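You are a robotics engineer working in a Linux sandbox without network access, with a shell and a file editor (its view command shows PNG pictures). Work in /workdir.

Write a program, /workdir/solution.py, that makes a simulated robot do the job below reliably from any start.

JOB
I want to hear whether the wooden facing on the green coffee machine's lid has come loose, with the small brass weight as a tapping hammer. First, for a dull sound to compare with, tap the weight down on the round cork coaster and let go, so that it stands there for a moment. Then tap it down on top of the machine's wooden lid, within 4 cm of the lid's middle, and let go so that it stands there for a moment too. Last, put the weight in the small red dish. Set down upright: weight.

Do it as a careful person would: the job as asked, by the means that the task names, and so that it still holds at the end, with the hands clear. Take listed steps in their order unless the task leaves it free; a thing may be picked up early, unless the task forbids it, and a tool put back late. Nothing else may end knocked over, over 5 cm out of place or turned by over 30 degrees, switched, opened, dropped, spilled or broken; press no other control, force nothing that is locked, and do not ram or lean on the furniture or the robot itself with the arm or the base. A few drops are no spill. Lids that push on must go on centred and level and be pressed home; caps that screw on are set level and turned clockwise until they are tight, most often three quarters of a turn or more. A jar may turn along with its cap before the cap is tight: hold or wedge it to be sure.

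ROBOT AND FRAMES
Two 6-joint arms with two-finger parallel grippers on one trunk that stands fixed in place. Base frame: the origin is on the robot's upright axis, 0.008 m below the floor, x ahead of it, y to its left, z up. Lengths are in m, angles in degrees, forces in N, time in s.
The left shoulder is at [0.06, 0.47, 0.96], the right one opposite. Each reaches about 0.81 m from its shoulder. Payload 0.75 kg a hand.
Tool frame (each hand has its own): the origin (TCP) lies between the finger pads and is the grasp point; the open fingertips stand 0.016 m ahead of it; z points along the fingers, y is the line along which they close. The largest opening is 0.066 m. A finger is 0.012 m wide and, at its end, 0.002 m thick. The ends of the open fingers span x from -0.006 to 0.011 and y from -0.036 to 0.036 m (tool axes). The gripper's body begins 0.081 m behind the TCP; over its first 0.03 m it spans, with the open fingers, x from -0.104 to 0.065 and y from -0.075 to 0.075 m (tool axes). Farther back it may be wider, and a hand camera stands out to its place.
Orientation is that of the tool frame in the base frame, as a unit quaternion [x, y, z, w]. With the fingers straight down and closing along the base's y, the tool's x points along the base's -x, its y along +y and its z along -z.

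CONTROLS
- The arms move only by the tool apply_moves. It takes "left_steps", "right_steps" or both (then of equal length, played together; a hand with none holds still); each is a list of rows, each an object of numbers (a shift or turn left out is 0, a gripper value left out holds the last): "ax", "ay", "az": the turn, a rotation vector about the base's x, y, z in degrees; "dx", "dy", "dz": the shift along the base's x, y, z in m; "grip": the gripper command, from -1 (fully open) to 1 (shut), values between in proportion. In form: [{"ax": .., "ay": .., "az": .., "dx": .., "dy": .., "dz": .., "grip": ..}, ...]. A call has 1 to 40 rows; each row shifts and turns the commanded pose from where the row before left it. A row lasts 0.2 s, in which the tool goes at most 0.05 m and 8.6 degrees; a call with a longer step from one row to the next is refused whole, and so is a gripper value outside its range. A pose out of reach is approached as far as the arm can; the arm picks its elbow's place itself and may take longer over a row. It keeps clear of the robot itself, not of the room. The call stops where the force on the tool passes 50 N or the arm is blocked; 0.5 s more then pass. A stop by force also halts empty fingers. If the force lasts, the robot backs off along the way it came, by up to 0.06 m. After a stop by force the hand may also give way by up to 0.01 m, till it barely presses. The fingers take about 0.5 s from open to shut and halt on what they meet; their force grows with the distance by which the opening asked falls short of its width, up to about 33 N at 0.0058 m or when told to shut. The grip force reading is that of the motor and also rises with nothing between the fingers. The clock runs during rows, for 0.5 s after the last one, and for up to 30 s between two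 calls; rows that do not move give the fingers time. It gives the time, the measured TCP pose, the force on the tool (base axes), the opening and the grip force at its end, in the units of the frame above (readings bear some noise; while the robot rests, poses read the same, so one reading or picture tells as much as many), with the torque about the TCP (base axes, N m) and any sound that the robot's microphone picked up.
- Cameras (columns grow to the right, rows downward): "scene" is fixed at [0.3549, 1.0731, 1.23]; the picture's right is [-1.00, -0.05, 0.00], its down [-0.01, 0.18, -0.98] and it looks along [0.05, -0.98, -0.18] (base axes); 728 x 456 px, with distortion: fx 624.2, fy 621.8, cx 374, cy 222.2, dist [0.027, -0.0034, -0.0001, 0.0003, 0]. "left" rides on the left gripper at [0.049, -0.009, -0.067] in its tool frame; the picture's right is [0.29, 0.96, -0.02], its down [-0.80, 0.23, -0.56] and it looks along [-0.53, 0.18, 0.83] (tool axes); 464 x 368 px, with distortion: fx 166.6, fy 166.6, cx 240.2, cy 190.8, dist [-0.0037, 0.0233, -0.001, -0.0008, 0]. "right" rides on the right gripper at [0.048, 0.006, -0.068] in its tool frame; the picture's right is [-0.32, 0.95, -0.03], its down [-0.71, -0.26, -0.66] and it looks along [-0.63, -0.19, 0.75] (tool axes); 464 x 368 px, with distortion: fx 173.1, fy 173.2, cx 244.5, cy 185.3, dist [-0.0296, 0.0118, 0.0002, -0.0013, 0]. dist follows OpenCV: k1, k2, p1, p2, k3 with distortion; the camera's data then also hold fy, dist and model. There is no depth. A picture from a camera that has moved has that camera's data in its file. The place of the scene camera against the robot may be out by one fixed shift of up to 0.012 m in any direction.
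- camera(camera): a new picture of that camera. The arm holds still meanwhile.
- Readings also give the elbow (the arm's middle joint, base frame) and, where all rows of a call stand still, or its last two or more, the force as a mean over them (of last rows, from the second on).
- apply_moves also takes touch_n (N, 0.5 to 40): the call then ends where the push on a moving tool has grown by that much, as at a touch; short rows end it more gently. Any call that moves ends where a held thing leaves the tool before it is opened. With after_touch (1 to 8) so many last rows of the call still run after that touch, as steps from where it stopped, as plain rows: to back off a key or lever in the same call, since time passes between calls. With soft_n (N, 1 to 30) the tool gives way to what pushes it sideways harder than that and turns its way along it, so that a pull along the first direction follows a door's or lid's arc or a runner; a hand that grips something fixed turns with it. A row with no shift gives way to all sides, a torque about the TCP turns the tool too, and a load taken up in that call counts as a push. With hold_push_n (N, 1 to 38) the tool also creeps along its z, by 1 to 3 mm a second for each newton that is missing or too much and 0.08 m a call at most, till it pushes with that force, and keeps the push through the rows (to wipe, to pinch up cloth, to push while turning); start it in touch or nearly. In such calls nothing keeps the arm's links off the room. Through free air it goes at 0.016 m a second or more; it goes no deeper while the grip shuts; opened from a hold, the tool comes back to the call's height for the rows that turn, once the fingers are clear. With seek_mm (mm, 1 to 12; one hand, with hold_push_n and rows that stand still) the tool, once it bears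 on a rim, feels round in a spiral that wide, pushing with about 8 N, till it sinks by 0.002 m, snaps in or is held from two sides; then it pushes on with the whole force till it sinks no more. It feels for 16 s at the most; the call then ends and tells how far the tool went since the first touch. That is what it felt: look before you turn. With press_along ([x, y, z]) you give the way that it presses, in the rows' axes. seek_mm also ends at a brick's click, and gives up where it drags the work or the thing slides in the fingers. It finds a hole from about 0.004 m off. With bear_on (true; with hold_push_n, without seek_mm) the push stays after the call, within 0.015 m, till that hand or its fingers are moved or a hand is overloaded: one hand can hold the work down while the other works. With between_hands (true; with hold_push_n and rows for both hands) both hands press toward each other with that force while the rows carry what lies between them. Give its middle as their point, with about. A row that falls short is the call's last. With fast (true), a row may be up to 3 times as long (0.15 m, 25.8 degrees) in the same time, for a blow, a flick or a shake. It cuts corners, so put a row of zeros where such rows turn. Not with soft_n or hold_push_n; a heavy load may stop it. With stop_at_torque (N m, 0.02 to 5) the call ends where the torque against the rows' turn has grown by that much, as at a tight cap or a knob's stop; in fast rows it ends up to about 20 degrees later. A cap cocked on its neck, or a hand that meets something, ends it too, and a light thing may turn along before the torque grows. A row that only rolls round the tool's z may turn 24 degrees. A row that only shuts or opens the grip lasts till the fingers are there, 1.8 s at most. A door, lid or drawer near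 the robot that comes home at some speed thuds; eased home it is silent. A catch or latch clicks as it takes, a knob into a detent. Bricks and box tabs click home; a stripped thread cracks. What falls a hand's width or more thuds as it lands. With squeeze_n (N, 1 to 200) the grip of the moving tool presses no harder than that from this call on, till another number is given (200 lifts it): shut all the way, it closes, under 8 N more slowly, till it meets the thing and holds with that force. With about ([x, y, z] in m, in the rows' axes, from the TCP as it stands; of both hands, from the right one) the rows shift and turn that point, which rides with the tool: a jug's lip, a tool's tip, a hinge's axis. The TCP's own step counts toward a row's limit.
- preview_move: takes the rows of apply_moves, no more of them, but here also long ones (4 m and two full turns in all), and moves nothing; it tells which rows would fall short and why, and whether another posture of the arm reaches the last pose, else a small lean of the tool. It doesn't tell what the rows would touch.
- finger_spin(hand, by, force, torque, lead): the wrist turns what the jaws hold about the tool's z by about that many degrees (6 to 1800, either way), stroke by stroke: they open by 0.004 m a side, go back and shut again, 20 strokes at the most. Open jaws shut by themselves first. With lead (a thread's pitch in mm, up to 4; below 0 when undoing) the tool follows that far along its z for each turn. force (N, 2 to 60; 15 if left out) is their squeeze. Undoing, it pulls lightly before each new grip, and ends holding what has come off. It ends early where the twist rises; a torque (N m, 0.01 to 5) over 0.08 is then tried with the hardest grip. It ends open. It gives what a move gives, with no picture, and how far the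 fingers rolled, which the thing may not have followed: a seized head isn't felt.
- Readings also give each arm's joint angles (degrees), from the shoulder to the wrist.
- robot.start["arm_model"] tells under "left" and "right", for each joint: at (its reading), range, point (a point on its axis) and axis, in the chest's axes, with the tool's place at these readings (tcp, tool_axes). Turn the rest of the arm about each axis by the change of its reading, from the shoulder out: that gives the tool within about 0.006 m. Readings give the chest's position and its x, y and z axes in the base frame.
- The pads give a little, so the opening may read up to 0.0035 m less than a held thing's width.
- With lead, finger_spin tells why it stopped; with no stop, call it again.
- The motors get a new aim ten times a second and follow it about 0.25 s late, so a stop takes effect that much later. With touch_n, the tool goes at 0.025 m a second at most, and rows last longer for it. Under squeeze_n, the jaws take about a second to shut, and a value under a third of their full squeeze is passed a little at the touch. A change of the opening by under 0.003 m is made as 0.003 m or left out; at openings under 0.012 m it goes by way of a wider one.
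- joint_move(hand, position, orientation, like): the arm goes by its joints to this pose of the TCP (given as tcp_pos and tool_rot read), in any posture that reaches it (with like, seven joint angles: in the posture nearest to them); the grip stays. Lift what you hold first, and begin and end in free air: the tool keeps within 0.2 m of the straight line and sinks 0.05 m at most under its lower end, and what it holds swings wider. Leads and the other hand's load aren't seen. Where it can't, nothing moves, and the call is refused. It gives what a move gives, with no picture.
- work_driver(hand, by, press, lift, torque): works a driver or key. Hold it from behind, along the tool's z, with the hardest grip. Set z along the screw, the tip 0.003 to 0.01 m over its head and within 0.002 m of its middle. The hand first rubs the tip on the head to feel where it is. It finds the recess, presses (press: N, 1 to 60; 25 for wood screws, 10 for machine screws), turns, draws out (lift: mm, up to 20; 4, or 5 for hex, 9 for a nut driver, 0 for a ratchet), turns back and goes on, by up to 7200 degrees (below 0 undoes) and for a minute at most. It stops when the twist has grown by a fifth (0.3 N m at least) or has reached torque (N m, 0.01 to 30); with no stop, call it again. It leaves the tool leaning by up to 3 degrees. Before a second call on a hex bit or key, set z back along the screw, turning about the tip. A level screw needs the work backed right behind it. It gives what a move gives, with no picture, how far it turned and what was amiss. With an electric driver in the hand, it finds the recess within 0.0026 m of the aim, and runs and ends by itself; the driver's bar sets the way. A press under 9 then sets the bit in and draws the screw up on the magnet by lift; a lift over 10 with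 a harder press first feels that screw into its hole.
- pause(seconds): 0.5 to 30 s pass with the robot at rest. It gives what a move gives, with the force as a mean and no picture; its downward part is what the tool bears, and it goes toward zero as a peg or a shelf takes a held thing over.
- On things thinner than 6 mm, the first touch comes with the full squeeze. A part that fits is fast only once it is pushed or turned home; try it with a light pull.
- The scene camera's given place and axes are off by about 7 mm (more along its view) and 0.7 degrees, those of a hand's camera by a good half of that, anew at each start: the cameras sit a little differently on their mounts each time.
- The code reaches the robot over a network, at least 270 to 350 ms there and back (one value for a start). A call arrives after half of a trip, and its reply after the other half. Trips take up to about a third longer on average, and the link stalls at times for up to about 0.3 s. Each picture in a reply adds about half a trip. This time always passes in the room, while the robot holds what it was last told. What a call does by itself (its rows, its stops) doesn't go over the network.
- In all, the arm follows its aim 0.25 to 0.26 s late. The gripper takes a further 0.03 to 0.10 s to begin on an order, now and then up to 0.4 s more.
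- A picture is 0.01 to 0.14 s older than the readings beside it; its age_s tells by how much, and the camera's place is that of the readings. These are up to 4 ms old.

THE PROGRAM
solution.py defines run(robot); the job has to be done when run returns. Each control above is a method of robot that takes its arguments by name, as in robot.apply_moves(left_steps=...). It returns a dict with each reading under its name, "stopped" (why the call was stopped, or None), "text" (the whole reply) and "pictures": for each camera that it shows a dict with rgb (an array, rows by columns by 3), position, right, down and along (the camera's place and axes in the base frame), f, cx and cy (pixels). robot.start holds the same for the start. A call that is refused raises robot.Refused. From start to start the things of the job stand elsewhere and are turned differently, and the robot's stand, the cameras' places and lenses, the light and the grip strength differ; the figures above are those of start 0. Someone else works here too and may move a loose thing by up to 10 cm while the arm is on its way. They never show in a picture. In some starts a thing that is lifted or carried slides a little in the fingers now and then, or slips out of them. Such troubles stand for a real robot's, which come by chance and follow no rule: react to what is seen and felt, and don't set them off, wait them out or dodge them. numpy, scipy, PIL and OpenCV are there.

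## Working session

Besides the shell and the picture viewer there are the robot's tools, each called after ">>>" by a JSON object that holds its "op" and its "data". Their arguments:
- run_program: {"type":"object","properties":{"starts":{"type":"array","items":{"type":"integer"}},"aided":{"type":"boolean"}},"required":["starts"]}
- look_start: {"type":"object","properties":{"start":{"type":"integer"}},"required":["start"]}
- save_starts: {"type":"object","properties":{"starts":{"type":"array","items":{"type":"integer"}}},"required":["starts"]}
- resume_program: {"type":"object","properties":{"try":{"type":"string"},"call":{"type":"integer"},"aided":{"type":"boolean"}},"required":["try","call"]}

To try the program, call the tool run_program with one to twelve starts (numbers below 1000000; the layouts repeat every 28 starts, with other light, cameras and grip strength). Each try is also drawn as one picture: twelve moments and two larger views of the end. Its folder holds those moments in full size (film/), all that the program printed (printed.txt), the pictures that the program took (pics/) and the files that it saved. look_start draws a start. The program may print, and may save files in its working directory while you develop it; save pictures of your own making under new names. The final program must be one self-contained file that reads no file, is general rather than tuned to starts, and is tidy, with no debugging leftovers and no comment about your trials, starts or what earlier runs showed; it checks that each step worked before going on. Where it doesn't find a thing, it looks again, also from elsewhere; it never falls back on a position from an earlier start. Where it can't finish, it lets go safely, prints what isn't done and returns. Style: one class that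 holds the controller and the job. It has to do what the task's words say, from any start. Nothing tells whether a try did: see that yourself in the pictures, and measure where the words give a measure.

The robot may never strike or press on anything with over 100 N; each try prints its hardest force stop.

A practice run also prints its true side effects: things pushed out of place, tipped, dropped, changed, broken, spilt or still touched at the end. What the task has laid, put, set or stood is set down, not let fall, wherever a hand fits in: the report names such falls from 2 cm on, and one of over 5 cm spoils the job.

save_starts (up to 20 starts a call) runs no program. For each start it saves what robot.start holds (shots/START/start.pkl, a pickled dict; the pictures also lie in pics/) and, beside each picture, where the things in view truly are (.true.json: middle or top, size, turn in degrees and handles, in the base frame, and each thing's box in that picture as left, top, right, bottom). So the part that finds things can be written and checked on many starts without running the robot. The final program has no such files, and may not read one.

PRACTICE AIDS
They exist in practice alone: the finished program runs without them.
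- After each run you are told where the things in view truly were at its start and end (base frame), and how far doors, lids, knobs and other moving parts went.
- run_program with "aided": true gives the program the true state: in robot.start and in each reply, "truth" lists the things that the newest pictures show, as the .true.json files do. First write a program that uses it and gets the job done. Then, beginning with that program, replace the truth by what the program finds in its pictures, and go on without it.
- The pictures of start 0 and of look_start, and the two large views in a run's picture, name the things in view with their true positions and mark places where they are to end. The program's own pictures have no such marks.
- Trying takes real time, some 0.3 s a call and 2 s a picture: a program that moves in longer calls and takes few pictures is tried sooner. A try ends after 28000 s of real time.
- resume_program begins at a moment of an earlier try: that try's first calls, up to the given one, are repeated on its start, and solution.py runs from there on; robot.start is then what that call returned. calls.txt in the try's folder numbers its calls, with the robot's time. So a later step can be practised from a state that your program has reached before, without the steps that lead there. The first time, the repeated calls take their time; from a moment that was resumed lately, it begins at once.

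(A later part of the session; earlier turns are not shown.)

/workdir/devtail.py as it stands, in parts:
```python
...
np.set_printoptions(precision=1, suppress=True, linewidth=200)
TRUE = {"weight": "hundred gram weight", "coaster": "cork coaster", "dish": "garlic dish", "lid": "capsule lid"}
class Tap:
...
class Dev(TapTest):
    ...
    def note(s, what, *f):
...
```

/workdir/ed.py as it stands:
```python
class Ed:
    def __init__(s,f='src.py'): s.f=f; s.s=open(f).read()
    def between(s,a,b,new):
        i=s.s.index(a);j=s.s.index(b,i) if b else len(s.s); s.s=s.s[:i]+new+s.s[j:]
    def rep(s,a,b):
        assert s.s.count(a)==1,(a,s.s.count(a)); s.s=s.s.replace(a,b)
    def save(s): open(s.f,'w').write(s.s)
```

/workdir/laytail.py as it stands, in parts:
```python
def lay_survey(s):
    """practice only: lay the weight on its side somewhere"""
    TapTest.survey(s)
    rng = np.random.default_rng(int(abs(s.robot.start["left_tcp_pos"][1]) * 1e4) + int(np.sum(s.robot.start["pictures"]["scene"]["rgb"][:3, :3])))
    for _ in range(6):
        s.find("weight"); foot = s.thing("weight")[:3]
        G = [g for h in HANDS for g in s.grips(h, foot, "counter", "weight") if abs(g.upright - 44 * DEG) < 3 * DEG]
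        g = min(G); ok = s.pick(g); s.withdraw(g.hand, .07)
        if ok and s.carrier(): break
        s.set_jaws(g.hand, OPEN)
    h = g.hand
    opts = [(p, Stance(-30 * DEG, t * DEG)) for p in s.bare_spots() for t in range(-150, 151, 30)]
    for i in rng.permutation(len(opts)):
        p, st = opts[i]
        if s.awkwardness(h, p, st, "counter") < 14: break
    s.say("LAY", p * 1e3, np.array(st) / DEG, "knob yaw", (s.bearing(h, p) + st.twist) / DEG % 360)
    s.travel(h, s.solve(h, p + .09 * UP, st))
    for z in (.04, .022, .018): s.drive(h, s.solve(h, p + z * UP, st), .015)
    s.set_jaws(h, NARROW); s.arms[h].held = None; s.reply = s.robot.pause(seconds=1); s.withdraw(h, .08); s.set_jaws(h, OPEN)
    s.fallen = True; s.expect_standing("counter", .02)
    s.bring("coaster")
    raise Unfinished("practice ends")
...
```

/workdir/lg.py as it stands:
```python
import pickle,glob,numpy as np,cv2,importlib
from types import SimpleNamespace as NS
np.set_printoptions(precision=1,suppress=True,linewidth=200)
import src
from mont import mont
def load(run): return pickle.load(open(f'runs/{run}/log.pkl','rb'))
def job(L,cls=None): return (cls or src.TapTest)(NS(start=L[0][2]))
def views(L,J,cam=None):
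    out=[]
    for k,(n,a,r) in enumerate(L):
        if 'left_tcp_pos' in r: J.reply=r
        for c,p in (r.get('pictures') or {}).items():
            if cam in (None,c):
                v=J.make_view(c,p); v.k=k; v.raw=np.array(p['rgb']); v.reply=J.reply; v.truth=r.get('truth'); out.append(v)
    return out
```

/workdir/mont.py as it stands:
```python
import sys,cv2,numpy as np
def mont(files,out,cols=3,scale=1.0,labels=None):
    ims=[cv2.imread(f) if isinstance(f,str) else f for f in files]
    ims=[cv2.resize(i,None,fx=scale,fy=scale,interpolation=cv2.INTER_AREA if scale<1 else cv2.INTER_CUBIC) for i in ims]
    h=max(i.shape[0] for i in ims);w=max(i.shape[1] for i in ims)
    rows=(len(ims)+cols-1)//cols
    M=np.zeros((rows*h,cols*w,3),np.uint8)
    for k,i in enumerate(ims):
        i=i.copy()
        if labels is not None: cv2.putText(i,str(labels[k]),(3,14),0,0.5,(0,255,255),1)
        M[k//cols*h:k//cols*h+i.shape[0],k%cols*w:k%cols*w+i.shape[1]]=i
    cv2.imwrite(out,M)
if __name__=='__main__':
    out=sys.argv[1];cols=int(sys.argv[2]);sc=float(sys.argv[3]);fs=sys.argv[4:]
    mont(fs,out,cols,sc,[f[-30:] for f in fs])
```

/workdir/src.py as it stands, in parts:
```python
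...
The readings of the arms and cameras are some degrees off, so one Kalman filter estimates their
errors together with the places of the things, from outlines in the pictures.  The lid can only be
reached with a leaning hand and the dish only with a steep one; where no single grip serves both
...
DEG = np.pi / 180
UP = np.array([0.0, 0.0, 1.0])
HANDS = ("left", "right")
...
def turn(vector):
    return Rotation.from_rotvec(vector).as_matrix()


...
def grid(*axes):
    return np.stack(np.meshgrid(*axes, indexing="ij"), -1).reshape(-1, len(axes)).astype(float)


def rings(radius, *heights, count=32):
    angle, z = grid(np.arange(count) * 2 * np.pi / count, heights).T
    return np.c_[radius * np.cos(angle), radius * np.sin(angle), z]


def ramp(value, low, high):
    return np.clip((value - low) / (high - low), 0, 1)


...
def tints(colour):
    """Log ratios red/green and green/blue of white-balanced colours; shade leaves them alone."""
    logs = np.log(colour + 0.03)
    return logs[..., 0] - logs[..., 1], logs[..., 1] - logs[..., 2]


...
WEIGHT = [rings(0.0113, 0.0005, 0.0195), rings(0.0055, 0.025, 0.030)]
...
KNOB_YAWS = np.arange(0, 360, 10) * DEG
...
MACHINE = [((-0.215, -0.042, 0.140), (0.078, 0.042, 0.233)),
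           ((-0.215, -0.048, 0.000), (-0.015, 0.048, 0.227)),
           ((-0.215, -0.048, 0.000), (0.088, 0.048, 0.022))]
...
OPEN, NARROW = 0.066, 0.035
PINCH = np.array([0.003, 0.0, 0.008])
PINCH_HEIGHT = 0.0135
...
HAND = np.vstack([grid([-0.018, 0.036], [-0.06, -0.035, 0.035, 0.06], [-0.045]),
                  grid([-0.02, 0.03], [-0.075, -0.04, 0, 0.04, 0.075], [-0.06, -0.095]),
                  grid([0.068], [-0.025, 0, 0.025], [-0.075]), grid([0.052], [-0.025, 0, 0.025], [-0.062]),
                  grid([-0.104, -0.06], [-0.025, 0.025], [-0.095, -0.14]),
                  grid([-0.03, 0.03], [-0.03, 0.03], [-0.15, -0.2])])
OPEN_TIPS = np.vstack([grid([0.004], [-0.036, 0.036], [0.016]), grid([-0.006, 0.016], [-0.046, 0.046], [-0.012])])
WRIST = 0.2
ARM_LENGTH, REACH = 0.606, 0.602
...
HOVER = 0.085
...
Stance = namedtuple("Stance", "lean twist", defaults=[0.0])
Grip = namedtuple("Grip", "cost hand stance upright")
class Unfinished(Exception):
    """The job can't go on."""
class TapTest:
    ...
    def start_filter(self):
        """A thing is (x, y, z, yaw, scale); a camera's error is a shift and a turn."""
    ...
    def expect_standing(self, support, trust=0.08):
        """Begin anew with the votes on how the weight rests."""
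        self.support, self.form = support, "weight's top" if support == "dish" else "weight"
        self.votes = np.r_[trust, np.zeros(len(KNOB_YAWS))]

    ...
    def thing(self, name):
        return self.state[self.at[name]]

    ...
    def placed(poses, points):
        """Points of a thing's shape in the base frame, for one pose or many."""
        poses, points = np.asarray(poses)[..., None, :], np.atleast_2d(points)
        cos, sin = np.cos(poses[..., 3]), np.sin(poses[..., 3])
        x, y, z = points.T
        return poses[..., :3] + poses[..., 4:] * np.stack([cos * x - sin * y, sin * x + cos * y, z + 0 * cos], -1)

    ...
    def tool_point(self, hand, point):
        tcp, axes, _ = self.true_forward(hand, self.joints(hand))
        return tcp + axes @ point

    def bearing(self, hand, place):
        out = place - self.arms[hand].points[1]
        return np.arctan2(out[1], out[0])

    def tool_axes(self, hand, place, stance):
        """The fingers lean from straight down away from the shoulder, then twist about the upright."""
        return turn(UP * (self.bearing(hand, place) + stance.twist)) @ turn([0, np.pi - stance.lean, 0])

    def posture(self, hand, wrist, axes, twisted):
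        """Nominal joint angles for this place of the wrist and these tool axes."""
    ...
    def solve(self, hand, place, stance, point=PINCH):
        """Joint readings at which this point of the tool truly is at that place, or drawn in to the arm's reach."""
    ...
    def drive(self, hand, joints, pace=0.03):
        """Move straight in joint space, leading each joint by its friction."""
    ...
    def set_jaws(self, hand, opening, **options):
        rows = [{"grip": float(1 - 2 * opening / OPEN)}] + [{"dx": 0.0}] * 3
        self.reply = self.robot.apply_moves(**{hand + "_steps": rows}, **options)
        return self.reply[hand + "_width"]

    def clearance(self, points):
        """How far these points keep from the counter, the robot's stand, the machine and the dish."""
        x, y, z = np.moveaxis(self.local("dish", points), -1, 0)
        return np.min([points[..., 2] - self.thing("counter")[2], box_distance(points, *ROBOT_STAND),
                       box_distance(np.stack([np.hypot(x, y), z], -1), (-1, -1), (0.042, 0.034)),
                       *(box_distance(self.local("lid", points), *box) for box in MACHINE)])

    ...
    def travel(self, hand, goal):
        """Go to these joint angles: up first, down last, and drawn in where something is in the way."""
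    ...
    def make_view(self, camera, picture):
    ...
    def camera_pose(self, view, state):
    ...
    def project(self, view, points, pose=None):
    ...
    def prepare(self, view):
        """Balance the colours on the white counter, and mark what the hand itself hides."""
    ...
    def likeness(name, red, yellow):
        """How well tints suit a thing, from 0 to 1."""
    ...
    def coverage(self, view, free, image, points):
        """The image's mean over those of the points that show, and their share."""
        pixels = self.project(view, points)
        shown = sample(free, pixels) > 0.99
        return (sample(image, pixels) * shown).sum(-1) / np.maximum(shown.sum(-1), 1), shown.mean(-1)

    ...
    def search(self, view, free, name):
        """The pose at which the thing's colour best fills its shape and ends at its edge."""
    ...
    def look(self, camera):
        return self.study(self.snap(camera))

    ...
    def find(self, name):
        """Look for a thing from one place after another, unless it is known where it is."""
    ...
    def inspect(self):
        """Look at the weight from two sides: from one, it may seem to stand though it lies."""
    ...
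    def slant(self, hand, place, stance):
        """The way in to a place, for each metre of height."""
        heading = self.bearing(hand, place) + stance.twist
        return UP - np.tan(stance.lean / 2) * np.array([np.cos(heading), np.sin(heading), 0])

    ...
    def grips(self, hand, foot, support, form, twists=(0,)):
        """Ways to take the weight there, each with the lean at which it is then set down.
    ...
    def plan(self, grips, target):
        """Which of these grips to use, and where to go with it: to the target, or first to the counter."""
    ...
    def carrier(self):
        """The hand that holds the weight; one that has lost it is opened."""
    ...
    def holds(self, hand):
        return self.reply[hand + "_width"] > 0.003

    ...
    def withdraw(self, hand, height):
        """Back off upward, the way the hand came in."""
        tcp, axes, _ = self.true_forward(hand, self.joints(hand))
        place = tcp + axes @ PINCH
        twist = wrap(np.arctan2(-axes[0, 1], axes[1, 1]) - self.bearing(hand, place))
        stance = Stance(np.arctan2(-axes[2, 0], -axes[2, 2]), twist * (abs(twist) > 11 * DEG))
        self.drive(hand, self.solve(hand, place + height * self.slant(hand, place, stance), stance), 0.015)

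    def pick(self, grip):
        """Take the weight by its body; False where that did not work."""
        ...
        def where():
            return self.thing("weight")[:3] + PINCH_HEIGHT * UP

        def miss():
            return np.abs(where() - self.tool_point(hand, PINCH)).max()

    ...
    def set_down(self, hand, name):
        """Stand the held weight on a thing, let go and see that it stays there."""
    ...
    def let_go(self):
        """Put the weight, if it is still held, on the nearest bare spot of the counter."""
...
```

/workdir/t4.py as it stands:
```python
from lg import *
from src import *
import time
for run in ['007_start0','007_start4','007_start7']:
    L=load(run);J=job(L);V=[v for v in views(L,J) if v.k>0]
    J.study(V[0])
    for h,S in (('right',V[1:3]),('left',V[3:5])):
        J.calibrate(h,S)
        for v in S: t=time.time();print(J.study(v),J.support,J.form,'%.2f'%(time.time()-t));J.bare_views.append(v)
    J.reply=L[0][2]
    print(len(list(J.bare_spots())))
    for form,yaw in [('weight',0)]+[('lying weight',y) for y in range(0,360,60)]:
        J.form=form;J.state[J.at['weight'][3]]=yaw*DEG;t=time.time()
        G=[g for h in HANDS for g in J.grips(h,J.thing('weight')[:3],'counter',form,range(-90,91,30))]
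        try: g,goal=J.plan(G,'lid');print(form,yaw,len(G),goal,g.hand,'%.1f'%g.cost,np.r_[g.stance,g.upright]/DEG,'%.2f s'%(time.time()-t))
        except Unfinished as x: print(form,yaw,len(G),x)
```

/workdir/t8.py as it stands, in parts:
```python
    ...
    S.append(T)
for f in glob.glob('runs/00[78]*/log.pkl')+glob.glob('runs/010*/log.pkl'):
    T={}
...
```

View /workdir/tmp/a.png

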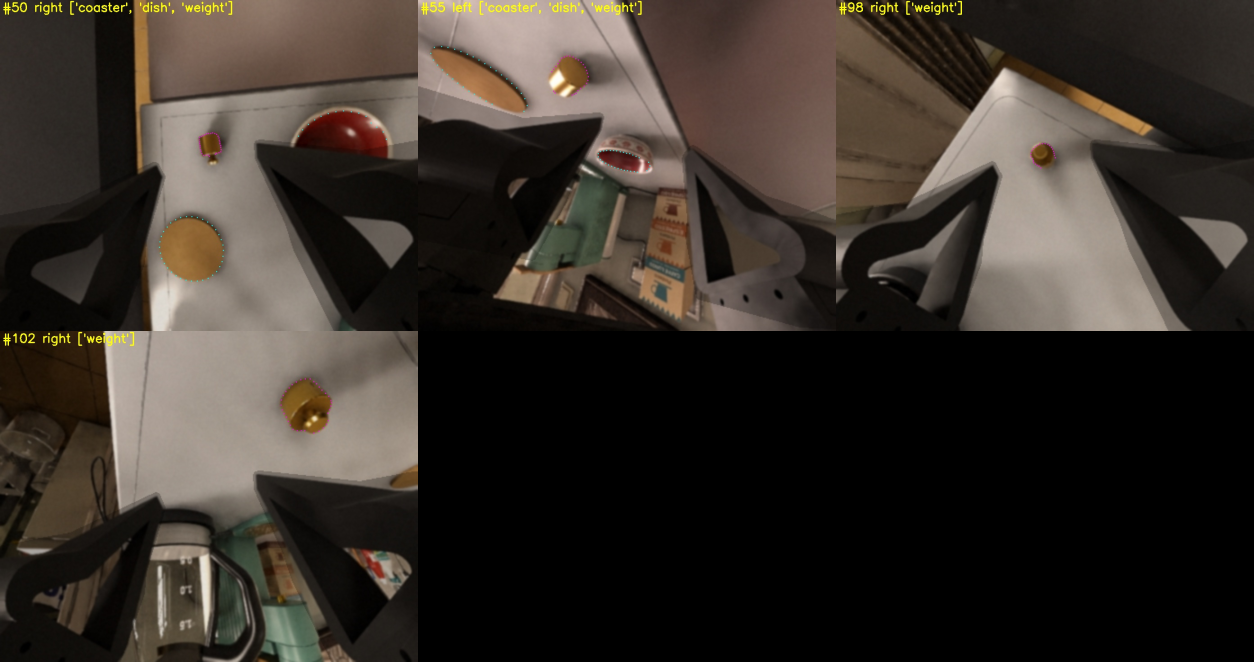

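```bash
cd /workdir && cat > rp.py <<'EOF'
from lg import *
from src import *
def replay(run, cls=None):
    """yield (J, view, truth) with the filter as it was before that picture was studied"""
    L=load(run);J=job(L,cls);S=pickle.load(open(f'runs/{run}/snaps.pkl','rb'));T={};TT=[];R=[];last=None
    for n,a,r in L:
        T={**T,**{t['name']:t for t in r.get('truth',[])}};TT.append(T)
        if 'left_tcp_pos' in r: last=r
        R.append(last)
    for s in S.values():
        k=s['k'];J.reply=R[k];J.state,J.cov,J.known,J.support,J.form,J.white=s['state'].copy(),s['cov'].copy(),set(s['known']),s['support'],s['form'],dict(s['white'])
        for h in HANDS: J.arms[h].held=s['held'][h]
        v=J.make_view(s['camera'],L[k][2]['pictures'][s['camera']]);v.k=k
        yield J,v,TT[k]
EOF
cat > t9.py <<'EOF'
from rp import *
import sys
D=[]
for f in sorted(glob.glob('runs/010*')):
    for J,v,T in replay(f[5:]):
        if v.camera=='scene' or any(a.held for a in J.arms.values()) or ('11' in f and v.k>110): continue
        J.prepare(v);F=J.search(v,v.free,'weight')
        if F is None or F.score<.3: continue
        probe=J.project(v,J.placed(np.r_[F.pose[:3],0,F.pose[4]],[[0,0,.014],[.001,0,.014],[0,.001,.014]]));slope=(probe[1:]-probe[0]).T/.001
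        half,slip=(int(min(s*np.linalg.norm(slope,2),90))+2 for s in (.022,.008))
        if half<15 or J.coverage(v,v.free,v.free,J.placed(F.pose,rings(.018,.002,.025)))[1]<1: continue
        w=T['hundred gram weight'];n=2*(half+slip)+1
        lite=NS(camera=v.camera,dist=v.dist,focal=v.focal,centre=v.centre)
        D.append(dict(run=f[9:],k=v.k,col=cv2.getRectSubPix(v.colour,(n,n),probe[0].tolist()),view=lite,cam=J.camera_pose(v,J.state),pose=F.pose,probe=probe[0],half=half,slip=slip,lying=w['tilt']>45,yaw=w['yaw']))
pickle.dump(D,open('tmp/forms.pkl','wb'));print(len(D),sum(d['lying'] for d in D))
ims=[]
for d in [d for d in D if d['lying']][::3]+[d for d in D if not d['lying']][::10]:
    c=cv2.resize(d['col'],(150,150));l=cv2.resize(np.float32(TapTest.likeness('weight',*tints(d['col']))),(150,150))
    ims.append(np.vstack([np.uint8(np.clip(c[...,::-1]*170,0,255)),np.uint8(np.dstack([l]*3)*255)]))
mont(ims,'tmp/a.png',9,1)
EOF
python3 t9.py
```

```text
129 52
```

View /workdir/tmp/a.png

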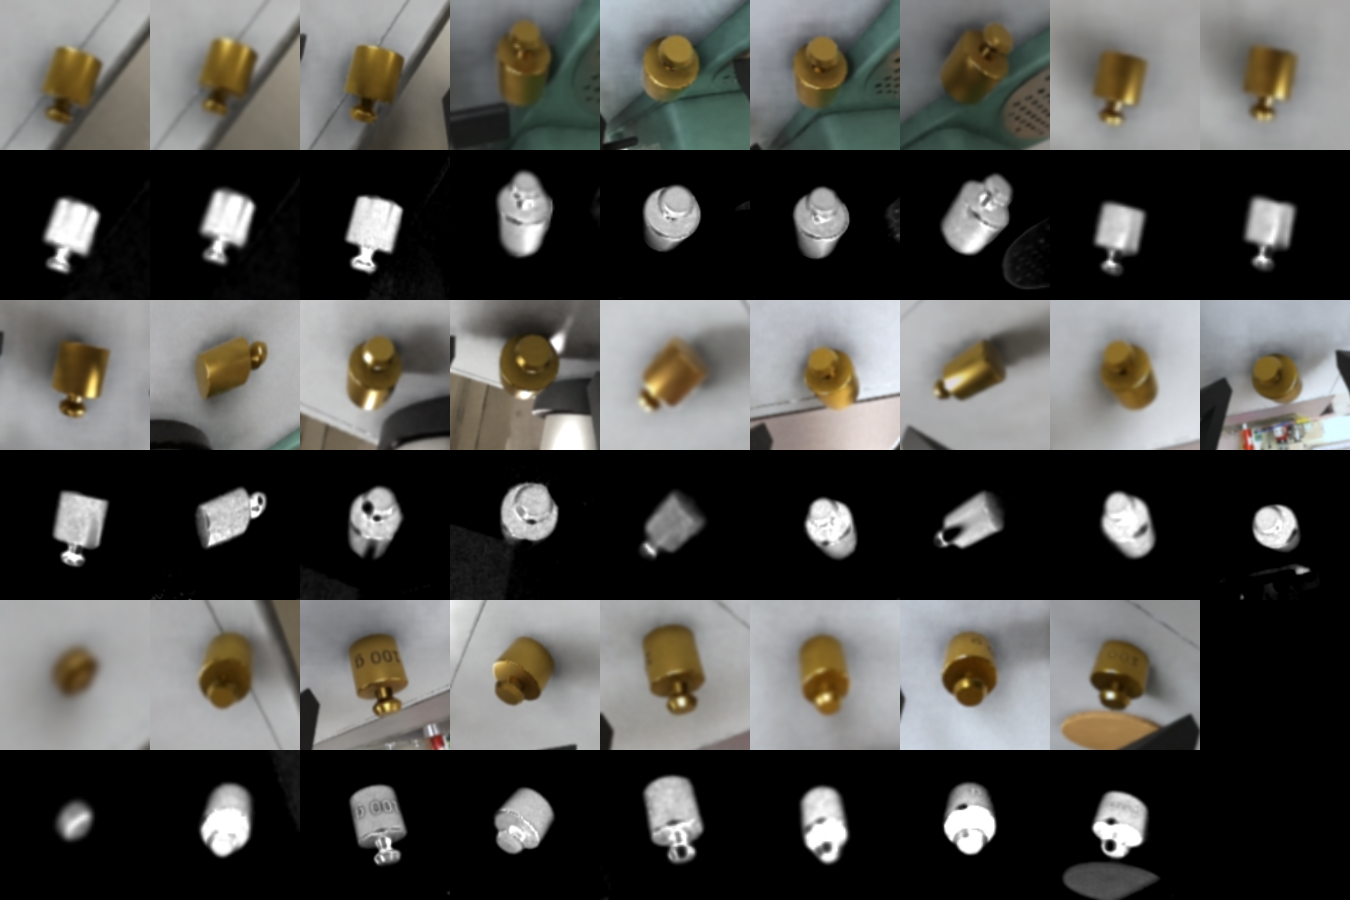

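```bash
cd /workdir && cat > t10.py <<'EOF'
from rp import *
D=pickle.load(open('tmp/forms.pkl','rb'));J=TapTest.__new__(TapTest)
def masks(d,W):
    out=[];half=d['half'];LY=[p[:,::-1]+[-.010,0,.0113] for p in W]
    for sh,yaw in [(W,0)]+[(LY,y) for y in KNOB_YAWS]:
        m=np.ones((8*half+4,)*2,np.float32);pose=np.r_[d['pose'][:3],yaw,d['pose'][4]]
        for p in sh: cv2.fillConvexPoly(m,cv2.convexHull(np.int32((4*(J.project(d['view'],J.placed(pose,p),d['cam'])-d['probe']+half)+1.5).round())),0)
        out.append(cv2.resize(1-m,None,fx=.25,fy=.25,interpolation=cv2.INTER_AREA))
    return out
def ev(tag,W,f,blur=0):
    R=[]
    for d in D:
        l=f(np.float32(TapTest.likeness('weight',*tints(d['col']))))
        s=np.array([cv2.matchTemplate(np.float32(l),cv2.GaussianBlur(m,(0,0),blur) if blur else m,cv2.TM_CCOEFF_NORMED).max() for m in masks(d,W)])
        R.append((d['lying'],s[0],s[1:].max(),d['half']))
    R=np.array(R);m=np.log((1.01-R[:,2])/(1.01-R[:,1]));ly=R[:,0]>0
    P=lambda x:np.percentile(x,[0,5,25,50,75,95,100]).round(2).tolist()
    print(tag,'ncc %.3f %.3f'%(np.median(R[~ly,1]),np.median(R[ly,2])),'st',P(m[~ly]),'ly',P(m[ly]));return R,m
neck=rings(.0028,.019,.026)
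norm=lambda l:ramp(l/np.percentile(l[l>.15],70),.25,.7)
ev('base',WEIGHT,lambda l:l)
ev('norm',WEIGHT,norm)
ev('norm+neck',WEIGHT+[neck],norm)
for r,h,kr,k0,k1 in [(.0116,.020,.0058,.0255,.0305),(.012,.0205,.006,.0255,.031),(.012,.021,.006,.026,.031),(.0124,.021,.0065,.026,.031)]:
    ev(f'{r} {h} {kr}',[rings(r,0,h),rings(kr,k0,k1),neck],norm)
ev('blur',[rings(.012,0,.0205),rings(.006,.0255,.031),neck],norm,.8)
ev('fixed ramp',[rings(.012,0,.0205),rings(.006,.0255,.031),neck],lambda l:ramp(l,.15,.5))
EOF
python3 t10.py
```

```text
base ncc 0.902 0.893 st [-0.21, -0.12, 0.1, 0.23, 0.36, 0.55, 0.73] ly [-1.29, -1.21, -0.59, -0.38, -0.21, -0.07, 0.29]
norm ncc 0.890 0.883 st [-0.28, -0.17, -0.02, 0.15, 0.37, 0.6, 0.81] ly [-1.73, -1.45, -0.71, -0.34, -0.21, -0.01, 0.33]
norm+neck ncc 0.890 0.892 st [-0.18, -0.17, -0.01, 0.18, 0.38, 0.6, 0.98] ly [-1.73, -1.47, -0.79, -0.43, -0.22, -0.02, 0.28]
0.0116 0.02 0.0058 ncc 0.850 0.857 st [-0.25, -0.2, -0.12, 0.04, 0.15, 0.44, 0.91] ly [-1.43, -1.09, -0.55, -0.27, -0.18, 0.09, 0.33]
0.012 0.0205 0.006 ncc 0.814 0.826 st [-0.29, -0.26, -0.16, -0.09, 0.06, 0.17, 0.68] ly [-1.04, -0.88, -0.43, -0.22, -0.15, 0.13, 0.27]
0.012 0.021 0.006 ncc 0.809 0.821 st [-0.3, -0.27, -0.18, -0.09, 0.05, 0.16, 0.61] ly [-0.99, -0.88, -0.4, -0.22, -0.14, 0.13, 0.28]
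0.0124 0.021 0.0065 ncc 0.778 0.798 st [-0.3, -0.27, -0.2, -0.14, -0.02, 0.1, 0.42] ly [-0.79, -0.76, -0.35, -0.2, -0.13, 0.1, 0.22]
blur ncc 0.829 0.842 st [-0.28, -0.25, -0.14, -0.06, 0.08, 0.23, 0.79] ly [-1.16, -0.96, -0.47, -0.23, -0.18, 0.1, 0.27]
fixed ramp ncc 0.842 0.845 st [-0.28, -0.25, -0.13, -0.02, 0.15, 0.26, 0.77] ly [-1.09, -0.93, -0.5, -0.27, -0.18, 0.07, 0.26]
```

```bash
cd /workdir && sed -i '/^ev(.base/,$d' t10.py && cat >> t10.py <<'EOF'
for g in (.96,.92,.88,.84):
    W=[(p-[0,0,.011])*g+[0,0,.011] for p in WEIGHT+[neck]]
    ev(f'{g} norm',W,norm); 
W=[(p-[0,0,.011])*.92+[0,0,.011] for p in WEIGHT+[neck]]
ev('.92 plain',W,lambda l:l); ev('.92 ramp',W,lambda l:ramp(l,.05,.4))
ev('1 low ramp',WEIGHT+[neck],lambda l:ramp(l,.03,.3))
ims=[]
for d in D[::8]:
    l=np.float32(norm(np.float32(TapTest.likeness('weight',*tints(d['col'])))));M=masks(d,WEIGHT+[neck]);M=M[1:] if d['lying'] else M[:1]
    r=[cv2.minMaxLoc(cv2.matchTemplate(l,m,cv2.TM_CCOEFF_NORMED)) for m in M];i=np.argmax([x[1] for x in r]);x,y=r[i][3];m=0*l;n=len(M[i]);m[y:y+n,x:x+n]=M[i]
    ims.append(cv2.resize(np.uint8(np.dstack([m,l,l])*255),(160,160)))
mont(ims,'tmp/a.png',9,1)
EOF
python3 t10.py
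```

```text
0.96 norm ncc 0.926 0.921 st [-0.17, -0.14, 0.23, 0.38, 0.62, 0.9, 0.93] ly [-1.98, -1.82, -0.9, -0.57, -0.31, -0.13, 0.25]
0.92 norm ncc 0.939 0.928 st [-0.14, -0.12, 0.37, 0.53, 0.68, 0.82, 0.94] ly [-1.87, -1.7, -0.93, -0.55, -0.42, -0.19, 0.18]
0.88 norm ncc 0.935 0.923 st [-0.13, -0.08, 0.25, 0.44, 0.55, 0.82, 1.05] ly [-1.56, -1.42, -0.89, -0.57, -0.4, -0.25, 0.03]
0.84 norm ncc 0.906 0.898 st [-0.15, -0.11, 0.04, 0.25, 0.48, 0.76, 1.2] ly [-1.25, -1.03, -0.8, -0.48, -0.29, -0.13, -0.05]
.92 plain ncc 0.939 0.931 st [0.0, 0.13, 0.33, 0.47, 0.63, 0.75, 0.89] ly [-1.56, -1.49, -0.84, -0.58, -0.4, -0.22, 0.12]
.92 ramp ncc 0.955 0.934 st [-0.12, -0.06, 0.38, 0.56, 0.82, 1.31, 1.39] ly [-1.69, -1.57, -1.03, -0.72, -0.55, -0.3, -0.2]
1 low ramp ncc 0.950 0.944 st [-0.18, -0.09, 0.36, 0.71, 0.92, 1.32, 1.55] ly [-1.96, -1.84, -1.12, -0.92, -0.44, -0.17, -0.09]
```

View /workdir/tmp/a.png

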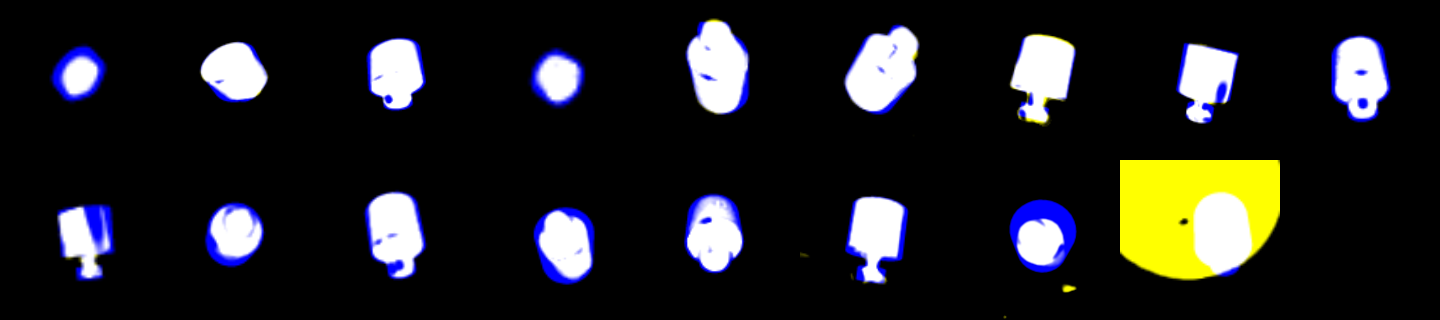

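```bash
cd /workdir && cat > e4.py <<'EOF'
from ed import Ed
e=Ed()
e.rep('''self.placed(pose, part)) - probe[0] + half) + 1.5, 0)''','''self.placed(pose, part * GLEAM)) - probe[0] + half) + 1.5, 0)''')
e.rep('''self.votes[k] += match + 0.01 * (k == 0)''','''self.votes[k] -= np.log(1.01 - match)''')
e.rep('''KNOB_YAWS = ''','''GLEAM = 0.92  # the share of the weight's width that looks brass; its rim mirrors the counter
KNOB_YAWS = ''')
e.rep('''trust=0.08''','''trust=1.0''')
e.rep('''self.expect_standing("counter", 0.02)''','''self.expect_standing("counter", 0.2)''')
e.rep('''0.02 if self.fallen else 0.08''','''0.2 if self.fallen else 1.0''')
e.between('''MACHINE = [''','''ROBOT_STAND''','''
# Boxes to keep out of, in the lid's axes: the machine's head, body and foot, and the room that the
# kettle, its handle and the cartons take up beside it.
KEEP_OUT = [((-0.215, -0.042, 0.140), (0.078, 0.042, 0.233)), ((-0.215, -0.048, 0), (-0.015, 0.048, 0.227)),
            ((-0.215, -0.048, 0), (0.088, 0.048, 0.018)), ((-0.14, 0.08, 0), (0.04, 0.29, 0.225)),
            ((-0.02, 0.06, 0), (0.07, 0.14, 0.21)), ((-0.22, -0.29, 0), (-0.08, -0.16, 0.255))]
''')
e.rep('''for box in MACHINE''','''for box in KEEP_OUT''')
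e.between('''OPEN_TIPS = ''','''WRIST = ''','''FINGERTIP = np.vstack([grid([0.004], [0.003], [0.016]), grid([-0.006, 0.016], [0.013], [-0.012])])
FINGERTIPS = {opening: np.vstack([(FINGERTIP + [0, opening / 2, 0]) * [1, side, 1] for side in (1, -1)])
              for opening in (OPEN, NARROW)}
''')
e.rep('''[HAND, OPEN_TIPS]''','''[HAND, FINGERTIPS[OPEN]]''')
e.between('''    def awkwardness(self''','''    def grips(self''','''    def finger_room(self, hand, foot, stance, opening):
        """How far the fingertips keep from things beside the weight."""
        return self.clearance(foot + 0.02 * UP + (FINGERTIPS[opening] - PINCH) @ self.tool_axes(hand, foot, stance).T)

    def awkwardness(self, hand, foot, stance, support):
        """What speaks against holding the weight there in this stance: stretch and tight room."""
        axes = self.tool_axes(hand, foot, stance)
        tcp = foot + PINCH_HEIGHT * UP - axes @ PINCH
        wrist = tcp - WRIST * axes[:, 2]
        stretch = np.linalg.norm(wrist - self.arms[hand].points[1])
        if stretch > REACH or (support == "dish" and abs(stance.lean) > 27 * DEG):
            return np.inf
        way = np.linspace(0, HOVER, 3)[:, None] * self.slant(hand, foot, stance)
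        roll, bend, spin = np.abs([self.posture(hand, wrist + up, axes, stance.twist)[3:] for up in way[::2]]).T / DEG
        room = self.clearance(tcp + HAND @ axes.T + way[:, None])
        if room < 0.003 or max(roll) > 100 or max(spin) > 160 or max(bend) > 120 or (stance.twist and min(bend) < 22):
            return np.inf
        cramped = support != "dish" and self.finger_room(hand, foot, stance, NARROW) < 0.003
        return ((max(0, stretch - 0.585) / 0.008) ** 2 + (max(0, 0.03 - room) / 0.008) ** 2 + 20 * cramped
                + ((abs(stance.lean) / DEG - 22) / 20) ** 2 + (stance.lean < 0) + bool(stance.twist) * (6 + abs(stance.twist)))

''')
e.rep('''        if self.support == "dish":
            self.set_jaws''','''        if self.finger_room(hand, self.thing("weight")[:3], stance, OPEN) < 0.006:
            self.set_jaws''')
e.rep('''            if np.isfinite(cost):
                yield Grip(cost, hand, stance, upright)''','''            if np.isfinite(cost) and not any(
                    hand == other and np.linalg.norm(foot - place) < 0.02 and np.allclose(stance, tried, atol=7 * DEG)
                    for other, place, tried in self.blocked):
                yield Grip(cost, hand, stance, upright)''')
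e.rep('''        self.fallen = False
        self.start_filter()''','''        self.blocked = []
        self.fallen = False
        self.start_filter()''')
e.save()
EOF
python3 e4.py; sed -n '/def carrier/,/def touch_down/p' src.py; grep -h ' pinch ' runs/010*/notes.txt | grep -v 0.503 | cut -c1-70 | head -70
```

```text
    def carrier(self):
        """The hand that holds the weight; one that has lost it is opened."""
        for hand, arm in self.arms.items():
            if arm.held is not None and not self.holds(hand):
                print("The weight slipped out of the fingers.")
                arm.held, self.fallen = None, True
                self.expect_standing("counter", 0.2)
                self.withdraw(hand, 0.03)
                self.set_jaws(hand, OPEN)
        return next((hand for hand, arm in self.arms.items() if arm.held is not None), None)

    def holds(self, hand):
        return self.reply[hand + "_width"] > 0.003

    def approach(self, hand, name, where, stance, point, heights):
        """Come down over a thing, looking at each height; False where it is lost or has changed."""
        form = self.form
        for height in heights:
            place = where()
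            joints = self.solve(hand, place + height * self.slant(hand, place, stance), stance, point)
            if not (self.travel(hand, joints) if height == HOVER else self.drive(hand, joints, 0.015)):
                return False
            if self.arms[hand].held is not None and not self.holds(hand):
                return False
            if name not in self.look(hand) | {"counter"} and name not in self.look(hand):
                if name == "weight" or height > 0.04:
                    self.known.discard(name)
                    return False
            if np.linalg.norm(where() - place) > max(0.008, height / 4) or self.form != form:
                return False
        return True

    def withdraw(self, hand, height):
        """Back off upward, the way the hand came in."""
        tcp, axes, _ = self.true_forward(hand, self.joints(hand))
        place = tcp + axes @ PINCH
        twist = wrap(np.arctan2(-axes[0, 1], axes[1, 1]) - self.bearing(hand, place))
        stance = Stance(np.arctan2(-axes[2, 0], -axes[2, 2]), twist * (abs(twist) > 11 * DEG))
        self.drive(hand, self.solve(hand, place + height * self.slant(hand, place, stance), stance), 0.015)

    def pick(self, grip):
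        """Take the weight by its body; False where that did not work."""
        _, hand, stance, upright = grip
        lying = upright != stance.lean

        def where():
            return self.thing("weight")[:3] + PINCH_HEIGHT * UP

        def miss():
            return np.abs(where() - self.tool_point(hand, PINCH)).max()

        self.give_room(hand)
        if not self.approach(hand, "weight", where, stance, PINCH, (HOVER, 0.05, 0.03)):
            return False
        if self.finger_room(hand, self.thing("weight")[:3], stance, OPEN) < 0.006:
            self.set_jaws(hand, NARROW)
        if not self.approach(hand, "weight", where, stance, PINCH, (0.012,)):
            return False
        for height in (0.004, 0.0005, 0, 0, 0, 0, 0, 0):
            arrived = self.drive(hand, self.solve(hand, where() + height * UP, stance))
            self.note("pinch", hand, where() - self.tool_point(hand, PINCH))
            if not arrived or miss() > 0.008 + 3 * height:
                return False
            if miss() < 0.0015:
                if "weight" not in self.look(hand) or miss() > 0.012:
                    return False
                if miss() < 0.0025:
                    break
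        else:
            return False
        if not 0.017 < self.set_jaws(hand, 0, squeeze_n=200) < 0.028:
            self.set_jaws(hand, NARROW)
            return False
        tcp, axes, _ = self.true_forward(hand, self.joints(hand))
        pose = self.thing("weight")
        foot, top = self.placed(pose, [[-0.010, 0, 0.0113], [0.010, 0, 0.0113]] if lying else [[0, 0, 0], UP])
        up = unit((top - foot) @ axes * [1, 0, 1])
        self.arms[hand].held = SimpleNamespace(foot=(foot - tcp) @ axes * [1, 0, 1], stance=Stance(upright),
                                               axes=np.c_[np.cross([0, 1, 0], up), [0, 1, 0], up])
        self.known.discard("weight")
        return True

    def touch_down(self, hand, name):
#41 pinch [-0.8 -0.7 -2.6] F [-7.3, 9.7, 5.1] 0.066 ([0.416, 0.111, 0.
#42 pinch [-0.7  0.6  1.2] F [-0.4, 1.6, 6.3] 0.066 ([0.416, 0.111, 0.
#71 pinch [ 1.2 -1.1 -1.1] F [2.9, -0.7, 4.3] 0.066 ([0.349, 0.217, 0.
#109 pinch [ 0.5 -1.3 -2.4] F [-6.4, 5.8, 5.3] 0.066 ([0.32, 0.209, 0.
#110 pinch [ 0.7 -0.4  0.2] F [-5.2, 6.2, 4.2] 0.066 ([0.32, 0.209, 0.
#37 pinch [ 1.1 -1.1  1.7] F [-6.1, -13.9, 5.0] 0.066 ([0.295, 0.094, 
#38 pinch [ 0.1 -1.   1.4] F [0.3, 3.0, -2.9] 0.066 ([0.295, 0.094, 0.
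#45 pinch [-0.  -0.3  0.7] F [-10.4, 9.5, 6.2] 0.066 ([0.514, -0.014, 
#75 pinch [-0.9 -0.3 -2.6] F [-11.0, 10.7, 4.2] 0.066 ([0.45, 0.103, 0
#76 pinch [-0.5 -0.   1.9] F [-3.5, 3.2, 5.8] 0.066 ([0.45, 0.103, 0.8
#77 pinch [-0.7 -0.2  0.8] F [-0.7, 2.9, -4.5] 0.066 ([0.45, 0.103, 0.
#121 pinch [ 0.1  1.1 -0.6] F [-4.9, -10.1, 4.7] 0.066 ([0.309, -0.044
#37 pinch [-0.3 -0.3  2.7] F [-6.7, -13.7, 4.7] 0.0661 ([0.289, 0.077,
#38 pinch [-2.9 -1.7  0.7] F [4.0, 7.7, -0.4] 0.0661 ([0.289, 0.077, 0
#39 pinch [-0.7 -1.   2.1] F [6.5, 11.0, -5.2] 0.0661 ([0.289, 0.077, 
#40 pinch [-0.1 -0.3  2.5] F [7.0, 14.1, -5.8] 0.0659 ([0.289, 0.077, 
#41 pinch [0.3 0.4 2.7] F [7.9, 16.3, -8.3] 0.0661 ([0.289, 0.077, 0.8
#42 pinch [0.7 1.  2.3] F [7.3, 17.0, -8.7] 0.0661 ([0.289, 0.077, 0.8
#43 pinch [1.1 1.2 1.6] F [2.3, 6.5, -11.7] 0.0661 ([0.289, 0.077, 0.8
#44 pinch [-0.2  0.6 -0.4] F [4.4, 8.4, -8.8] 0.0661 ([0.289, 0.077, 0
#75 pinch [ 0.5 -0.6  1.7] F [-19.9, 30.0, 5.0] 0.0661 ([0.459, -0.136
#76 pinch [-1.6  1.8 -4.8] F [-3.2, 3.8, 0.3] 0.0661 ([0.459, -0.136, 
#77 pinch [-0.5  0.7 -0.4] F [12.7, -18.1, -0.1] 0.0661 ([0.459, -0.13
#117 pinch [ 0.4  0.5 -3.1] F [-1.9, 1.2, 7.5] 0.0659 ([0.28, 0.213, 0
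#118 pinch [0.7 1.  0.5] F [-4.4, 3.2, 6.3] 0.0659 ([0.28, 0.213, 0.81
#37 pinch [ 0.   1.  -2.1] F [-7.9, -11.7, 4.8] 0.0661 ([0.349, 0.028,
#38 pinch [ 0.4 -0.2  0.3] F [-5.4, -14.0, 5.6] 0.0661 ([0.349, 0.028,
#72 pinch [ 0.1 -0.5 -3.7] F [-11.9, -24.5, 4.1] 0.0661 ([0.284, 0.167
#73 pinch [ 0.8 -1.5 -1.6] F [3.1, 2.7, 3.4] 0.0661 ([0.284, 0.167, 0.
#74 pinch [ 1.3 -0.3  0.5] F [9.5, 20.3, -4.1] 0.0661 ([0.284, 0.167, 
#112 pinch [ 1.9 -0.1 -2.2] F [1.7, 3.8, 6.4] 0.0655 ([0.274, -0.214, 
#113 pinch [2.  1.5 3.6] F [-2.1, -1.1, 5.8] 0.0655 ([0.274, -0.214, 0
#114 pinch [0.6 1.9 3.2] F [3.7, 4.9, -7.8] 0.0655 ([0.274, -0.214, 0.
#115 pinch [-0.3  0.1 -0.2] F [1.1, 1.8, -9.1] 0.0655 ([0.274, -0.214,
#33 pinch [-0.2  0.5 -4.2] F [-8.4, 13.3, 4.8] 0.0659 ([0.366, 0.013, 
#34 pinch [-1.7  1.3 -1. ] F [0.7, -0.2, 5.2] 0.0659 ([0.366, 0.013, 0
#35 pinch [-0.1  1.2  0. ] F [6.0, -8.9, -5.1] 0.0659 ([0.366, 0.013, 
#69 pinch [-4.   0.5  1.5] F [-6.8, -15.5, 8.2] 0.0659 ([0.314, 0.072,
#70 pinch [ 0.7 -2.4  2.2] F [8.5, 10.2, -0.1] 0.0659 ([0.314, 0.072, 
#71 pinch [ 0.9 -2.   2.1] F [8.0, 13.5, -3.9] 0.0659 ([0.314, 0.072, 
#72 pinch [2.1 0.3 2.1] F [7.8, 17.1, -5.4] 0.0659 ([0.314, 0.072, 0.8
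#73 pinch [2.4 1.  2. ] F [-2.1, 1.5, -4.7] 0.0659 ([0.314, 0.072, 0.8
#74 pinch [-0.1  1.7  1.5] F [-2.6, -3.0, -4.3] 0.0659 ([0.314, 0.072,
#75 pinch [-2.3  2.6  2.1] F [0.6, 0.2, -5.6] 0.0659 ([0.314, 0.072, 0
#76 pinch [0.4 0.1 1.5] F [2.8, 3.3, -6.2] 0.0659 ([0.314, 0.072, 0.83
#116 pinch [ 0.3  0.5 -0.5] F [-5.7, -6.8, 4.0] 0.0659 ([0.286, -0.209
```

```bash
cd /workdir && cat > e5.py <<'EOF'
from ed import Ed
e=Ed()
e.between('''        for height in (0.004, 0.0005, 0, 0, 0, 0, 0, 0):''','''        if not 0.017 <''','''        for k, height in enumerate((0.004, 0.001, 0, 0, 0, 0, 0, 0)):
            if not self.drive(hand, self.solve(hand, where() + height * UP, stance)):
                return False
            self.note("pinch", hand, where() - self.tool_point(hand, PINCH))
            if miss() > 0.008 + 3 * height:
                self.bumps += 1
                return False
            if miss() < 0.002 + 0.0003 * k:
                if "weight" not in self.look(hand) or miss() > 0.012:
                    return False
                if miss() < 0.003 + 0.0003 * k:
                    break
        else:
            return False
''')
e.rep('''np.abs(where() - self.tool_point(hand, PINCH)).max()''','''np.linalg.norm(where() - self.tool_point(hand, PINCH))''')
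e.rep('''        self.blocked = []
''','''        self.bumps, self.blocked = 0, []
''')
e.rep('''            arm.aim = None
            return False''','''            arm.aim = None
            self.bumps += arm.held is None or self.holds(hand)
            return False''')
e.between('''        for side in (-0.07, 0.07):''','''        self.fallen = False

    # ---''','''        for side in (-0.07, 0.07):
            place = foot + turn(UP * self.bearing(hand, foot)) @ [-0.01, side, 0.055]
            for joints in (self.solve(hand, place, Stance(lean * DEG)) for lean in (25, 10, 45)):
                if self.room(hand, joints) > 0.015 and self.travel(hand, joints):
                    self.look(hand)
                    break
''')
e.between('''    def bring(self, target):''','''    def let_go(self):''','''    def fetch(self, target):
        """Try once to take the weight up, with a grip that leads to the target."""
        self.find("weight")
        if self.fallen:
            self.inspect()
        foot, bumps = self.thing("weight")[:3], self.bumps
        grips = [grip for hand in HANDS for grip in self.grips(hand, foot, self.support, self.form, range(-90, 91, 30))]
        grip, _ = self.plan(grips, target)
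        if self.pick(grip):
            self.withdraw(grip.hand, 0.07)
            return
        if self.bumps > bumps:
            self.blocked.append((grip.hand, foot, grip.stance))
        self.withdraw(grip.hand, 0.04)
        self.set_jaws(grip.hand, OPEN)

    def bring(self, target):
        """Take the weight from wherever it is and stand it on the target."""
        self.bumps = 0
        for _ in range(24):
            hand = self.carrier()
            if self.bumps > 5:
                raise Unfinished("something is in the arm's way")
            if target not in self.known:
                self.find(target)
            elif hand is None:
                self.fetch(target)
            else:
                _, goal = self.plan([Grip(0, hand, None, self.arms[hand].held.stance.lean)], target)
                if self.set_down(hand, goal) and goal == target:
                    return
        raise Unfinished(f"the weight did not get to the {target}")

''')
e.save()
EOF
python3 e5.py && sed -i 's/"counter", .02)/"counter", .2)/' laytail.py && python3 t4.py | grep -v '^{' | head -8 && cat src.py devtail.py > solution.py && python3 -c "import solution"
```

```text
38
weight 0 132 lid right 8.3 [46.  0. 46.] 0.22 s
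lying weight 0 132 counter left 108.8 [36.  0. 36.] 3.28 s
lying weight 60 144 counter left 44.2 [-44.  109.6  46. ] 3.12 s
lying weight 120 138 counter left 39.7 [ 40.  -0. -40.] 3.06 s
lying weight 180 160 counter right 36.8 [-36.  125.7  48. ] 3.49 s
lying weight 240 135 counter right 40.5 [ 48.   0. -40.] 1.60 s
lying weight 300 132 counter left 108.8 [36.  0. 36.] 3.35 s
```

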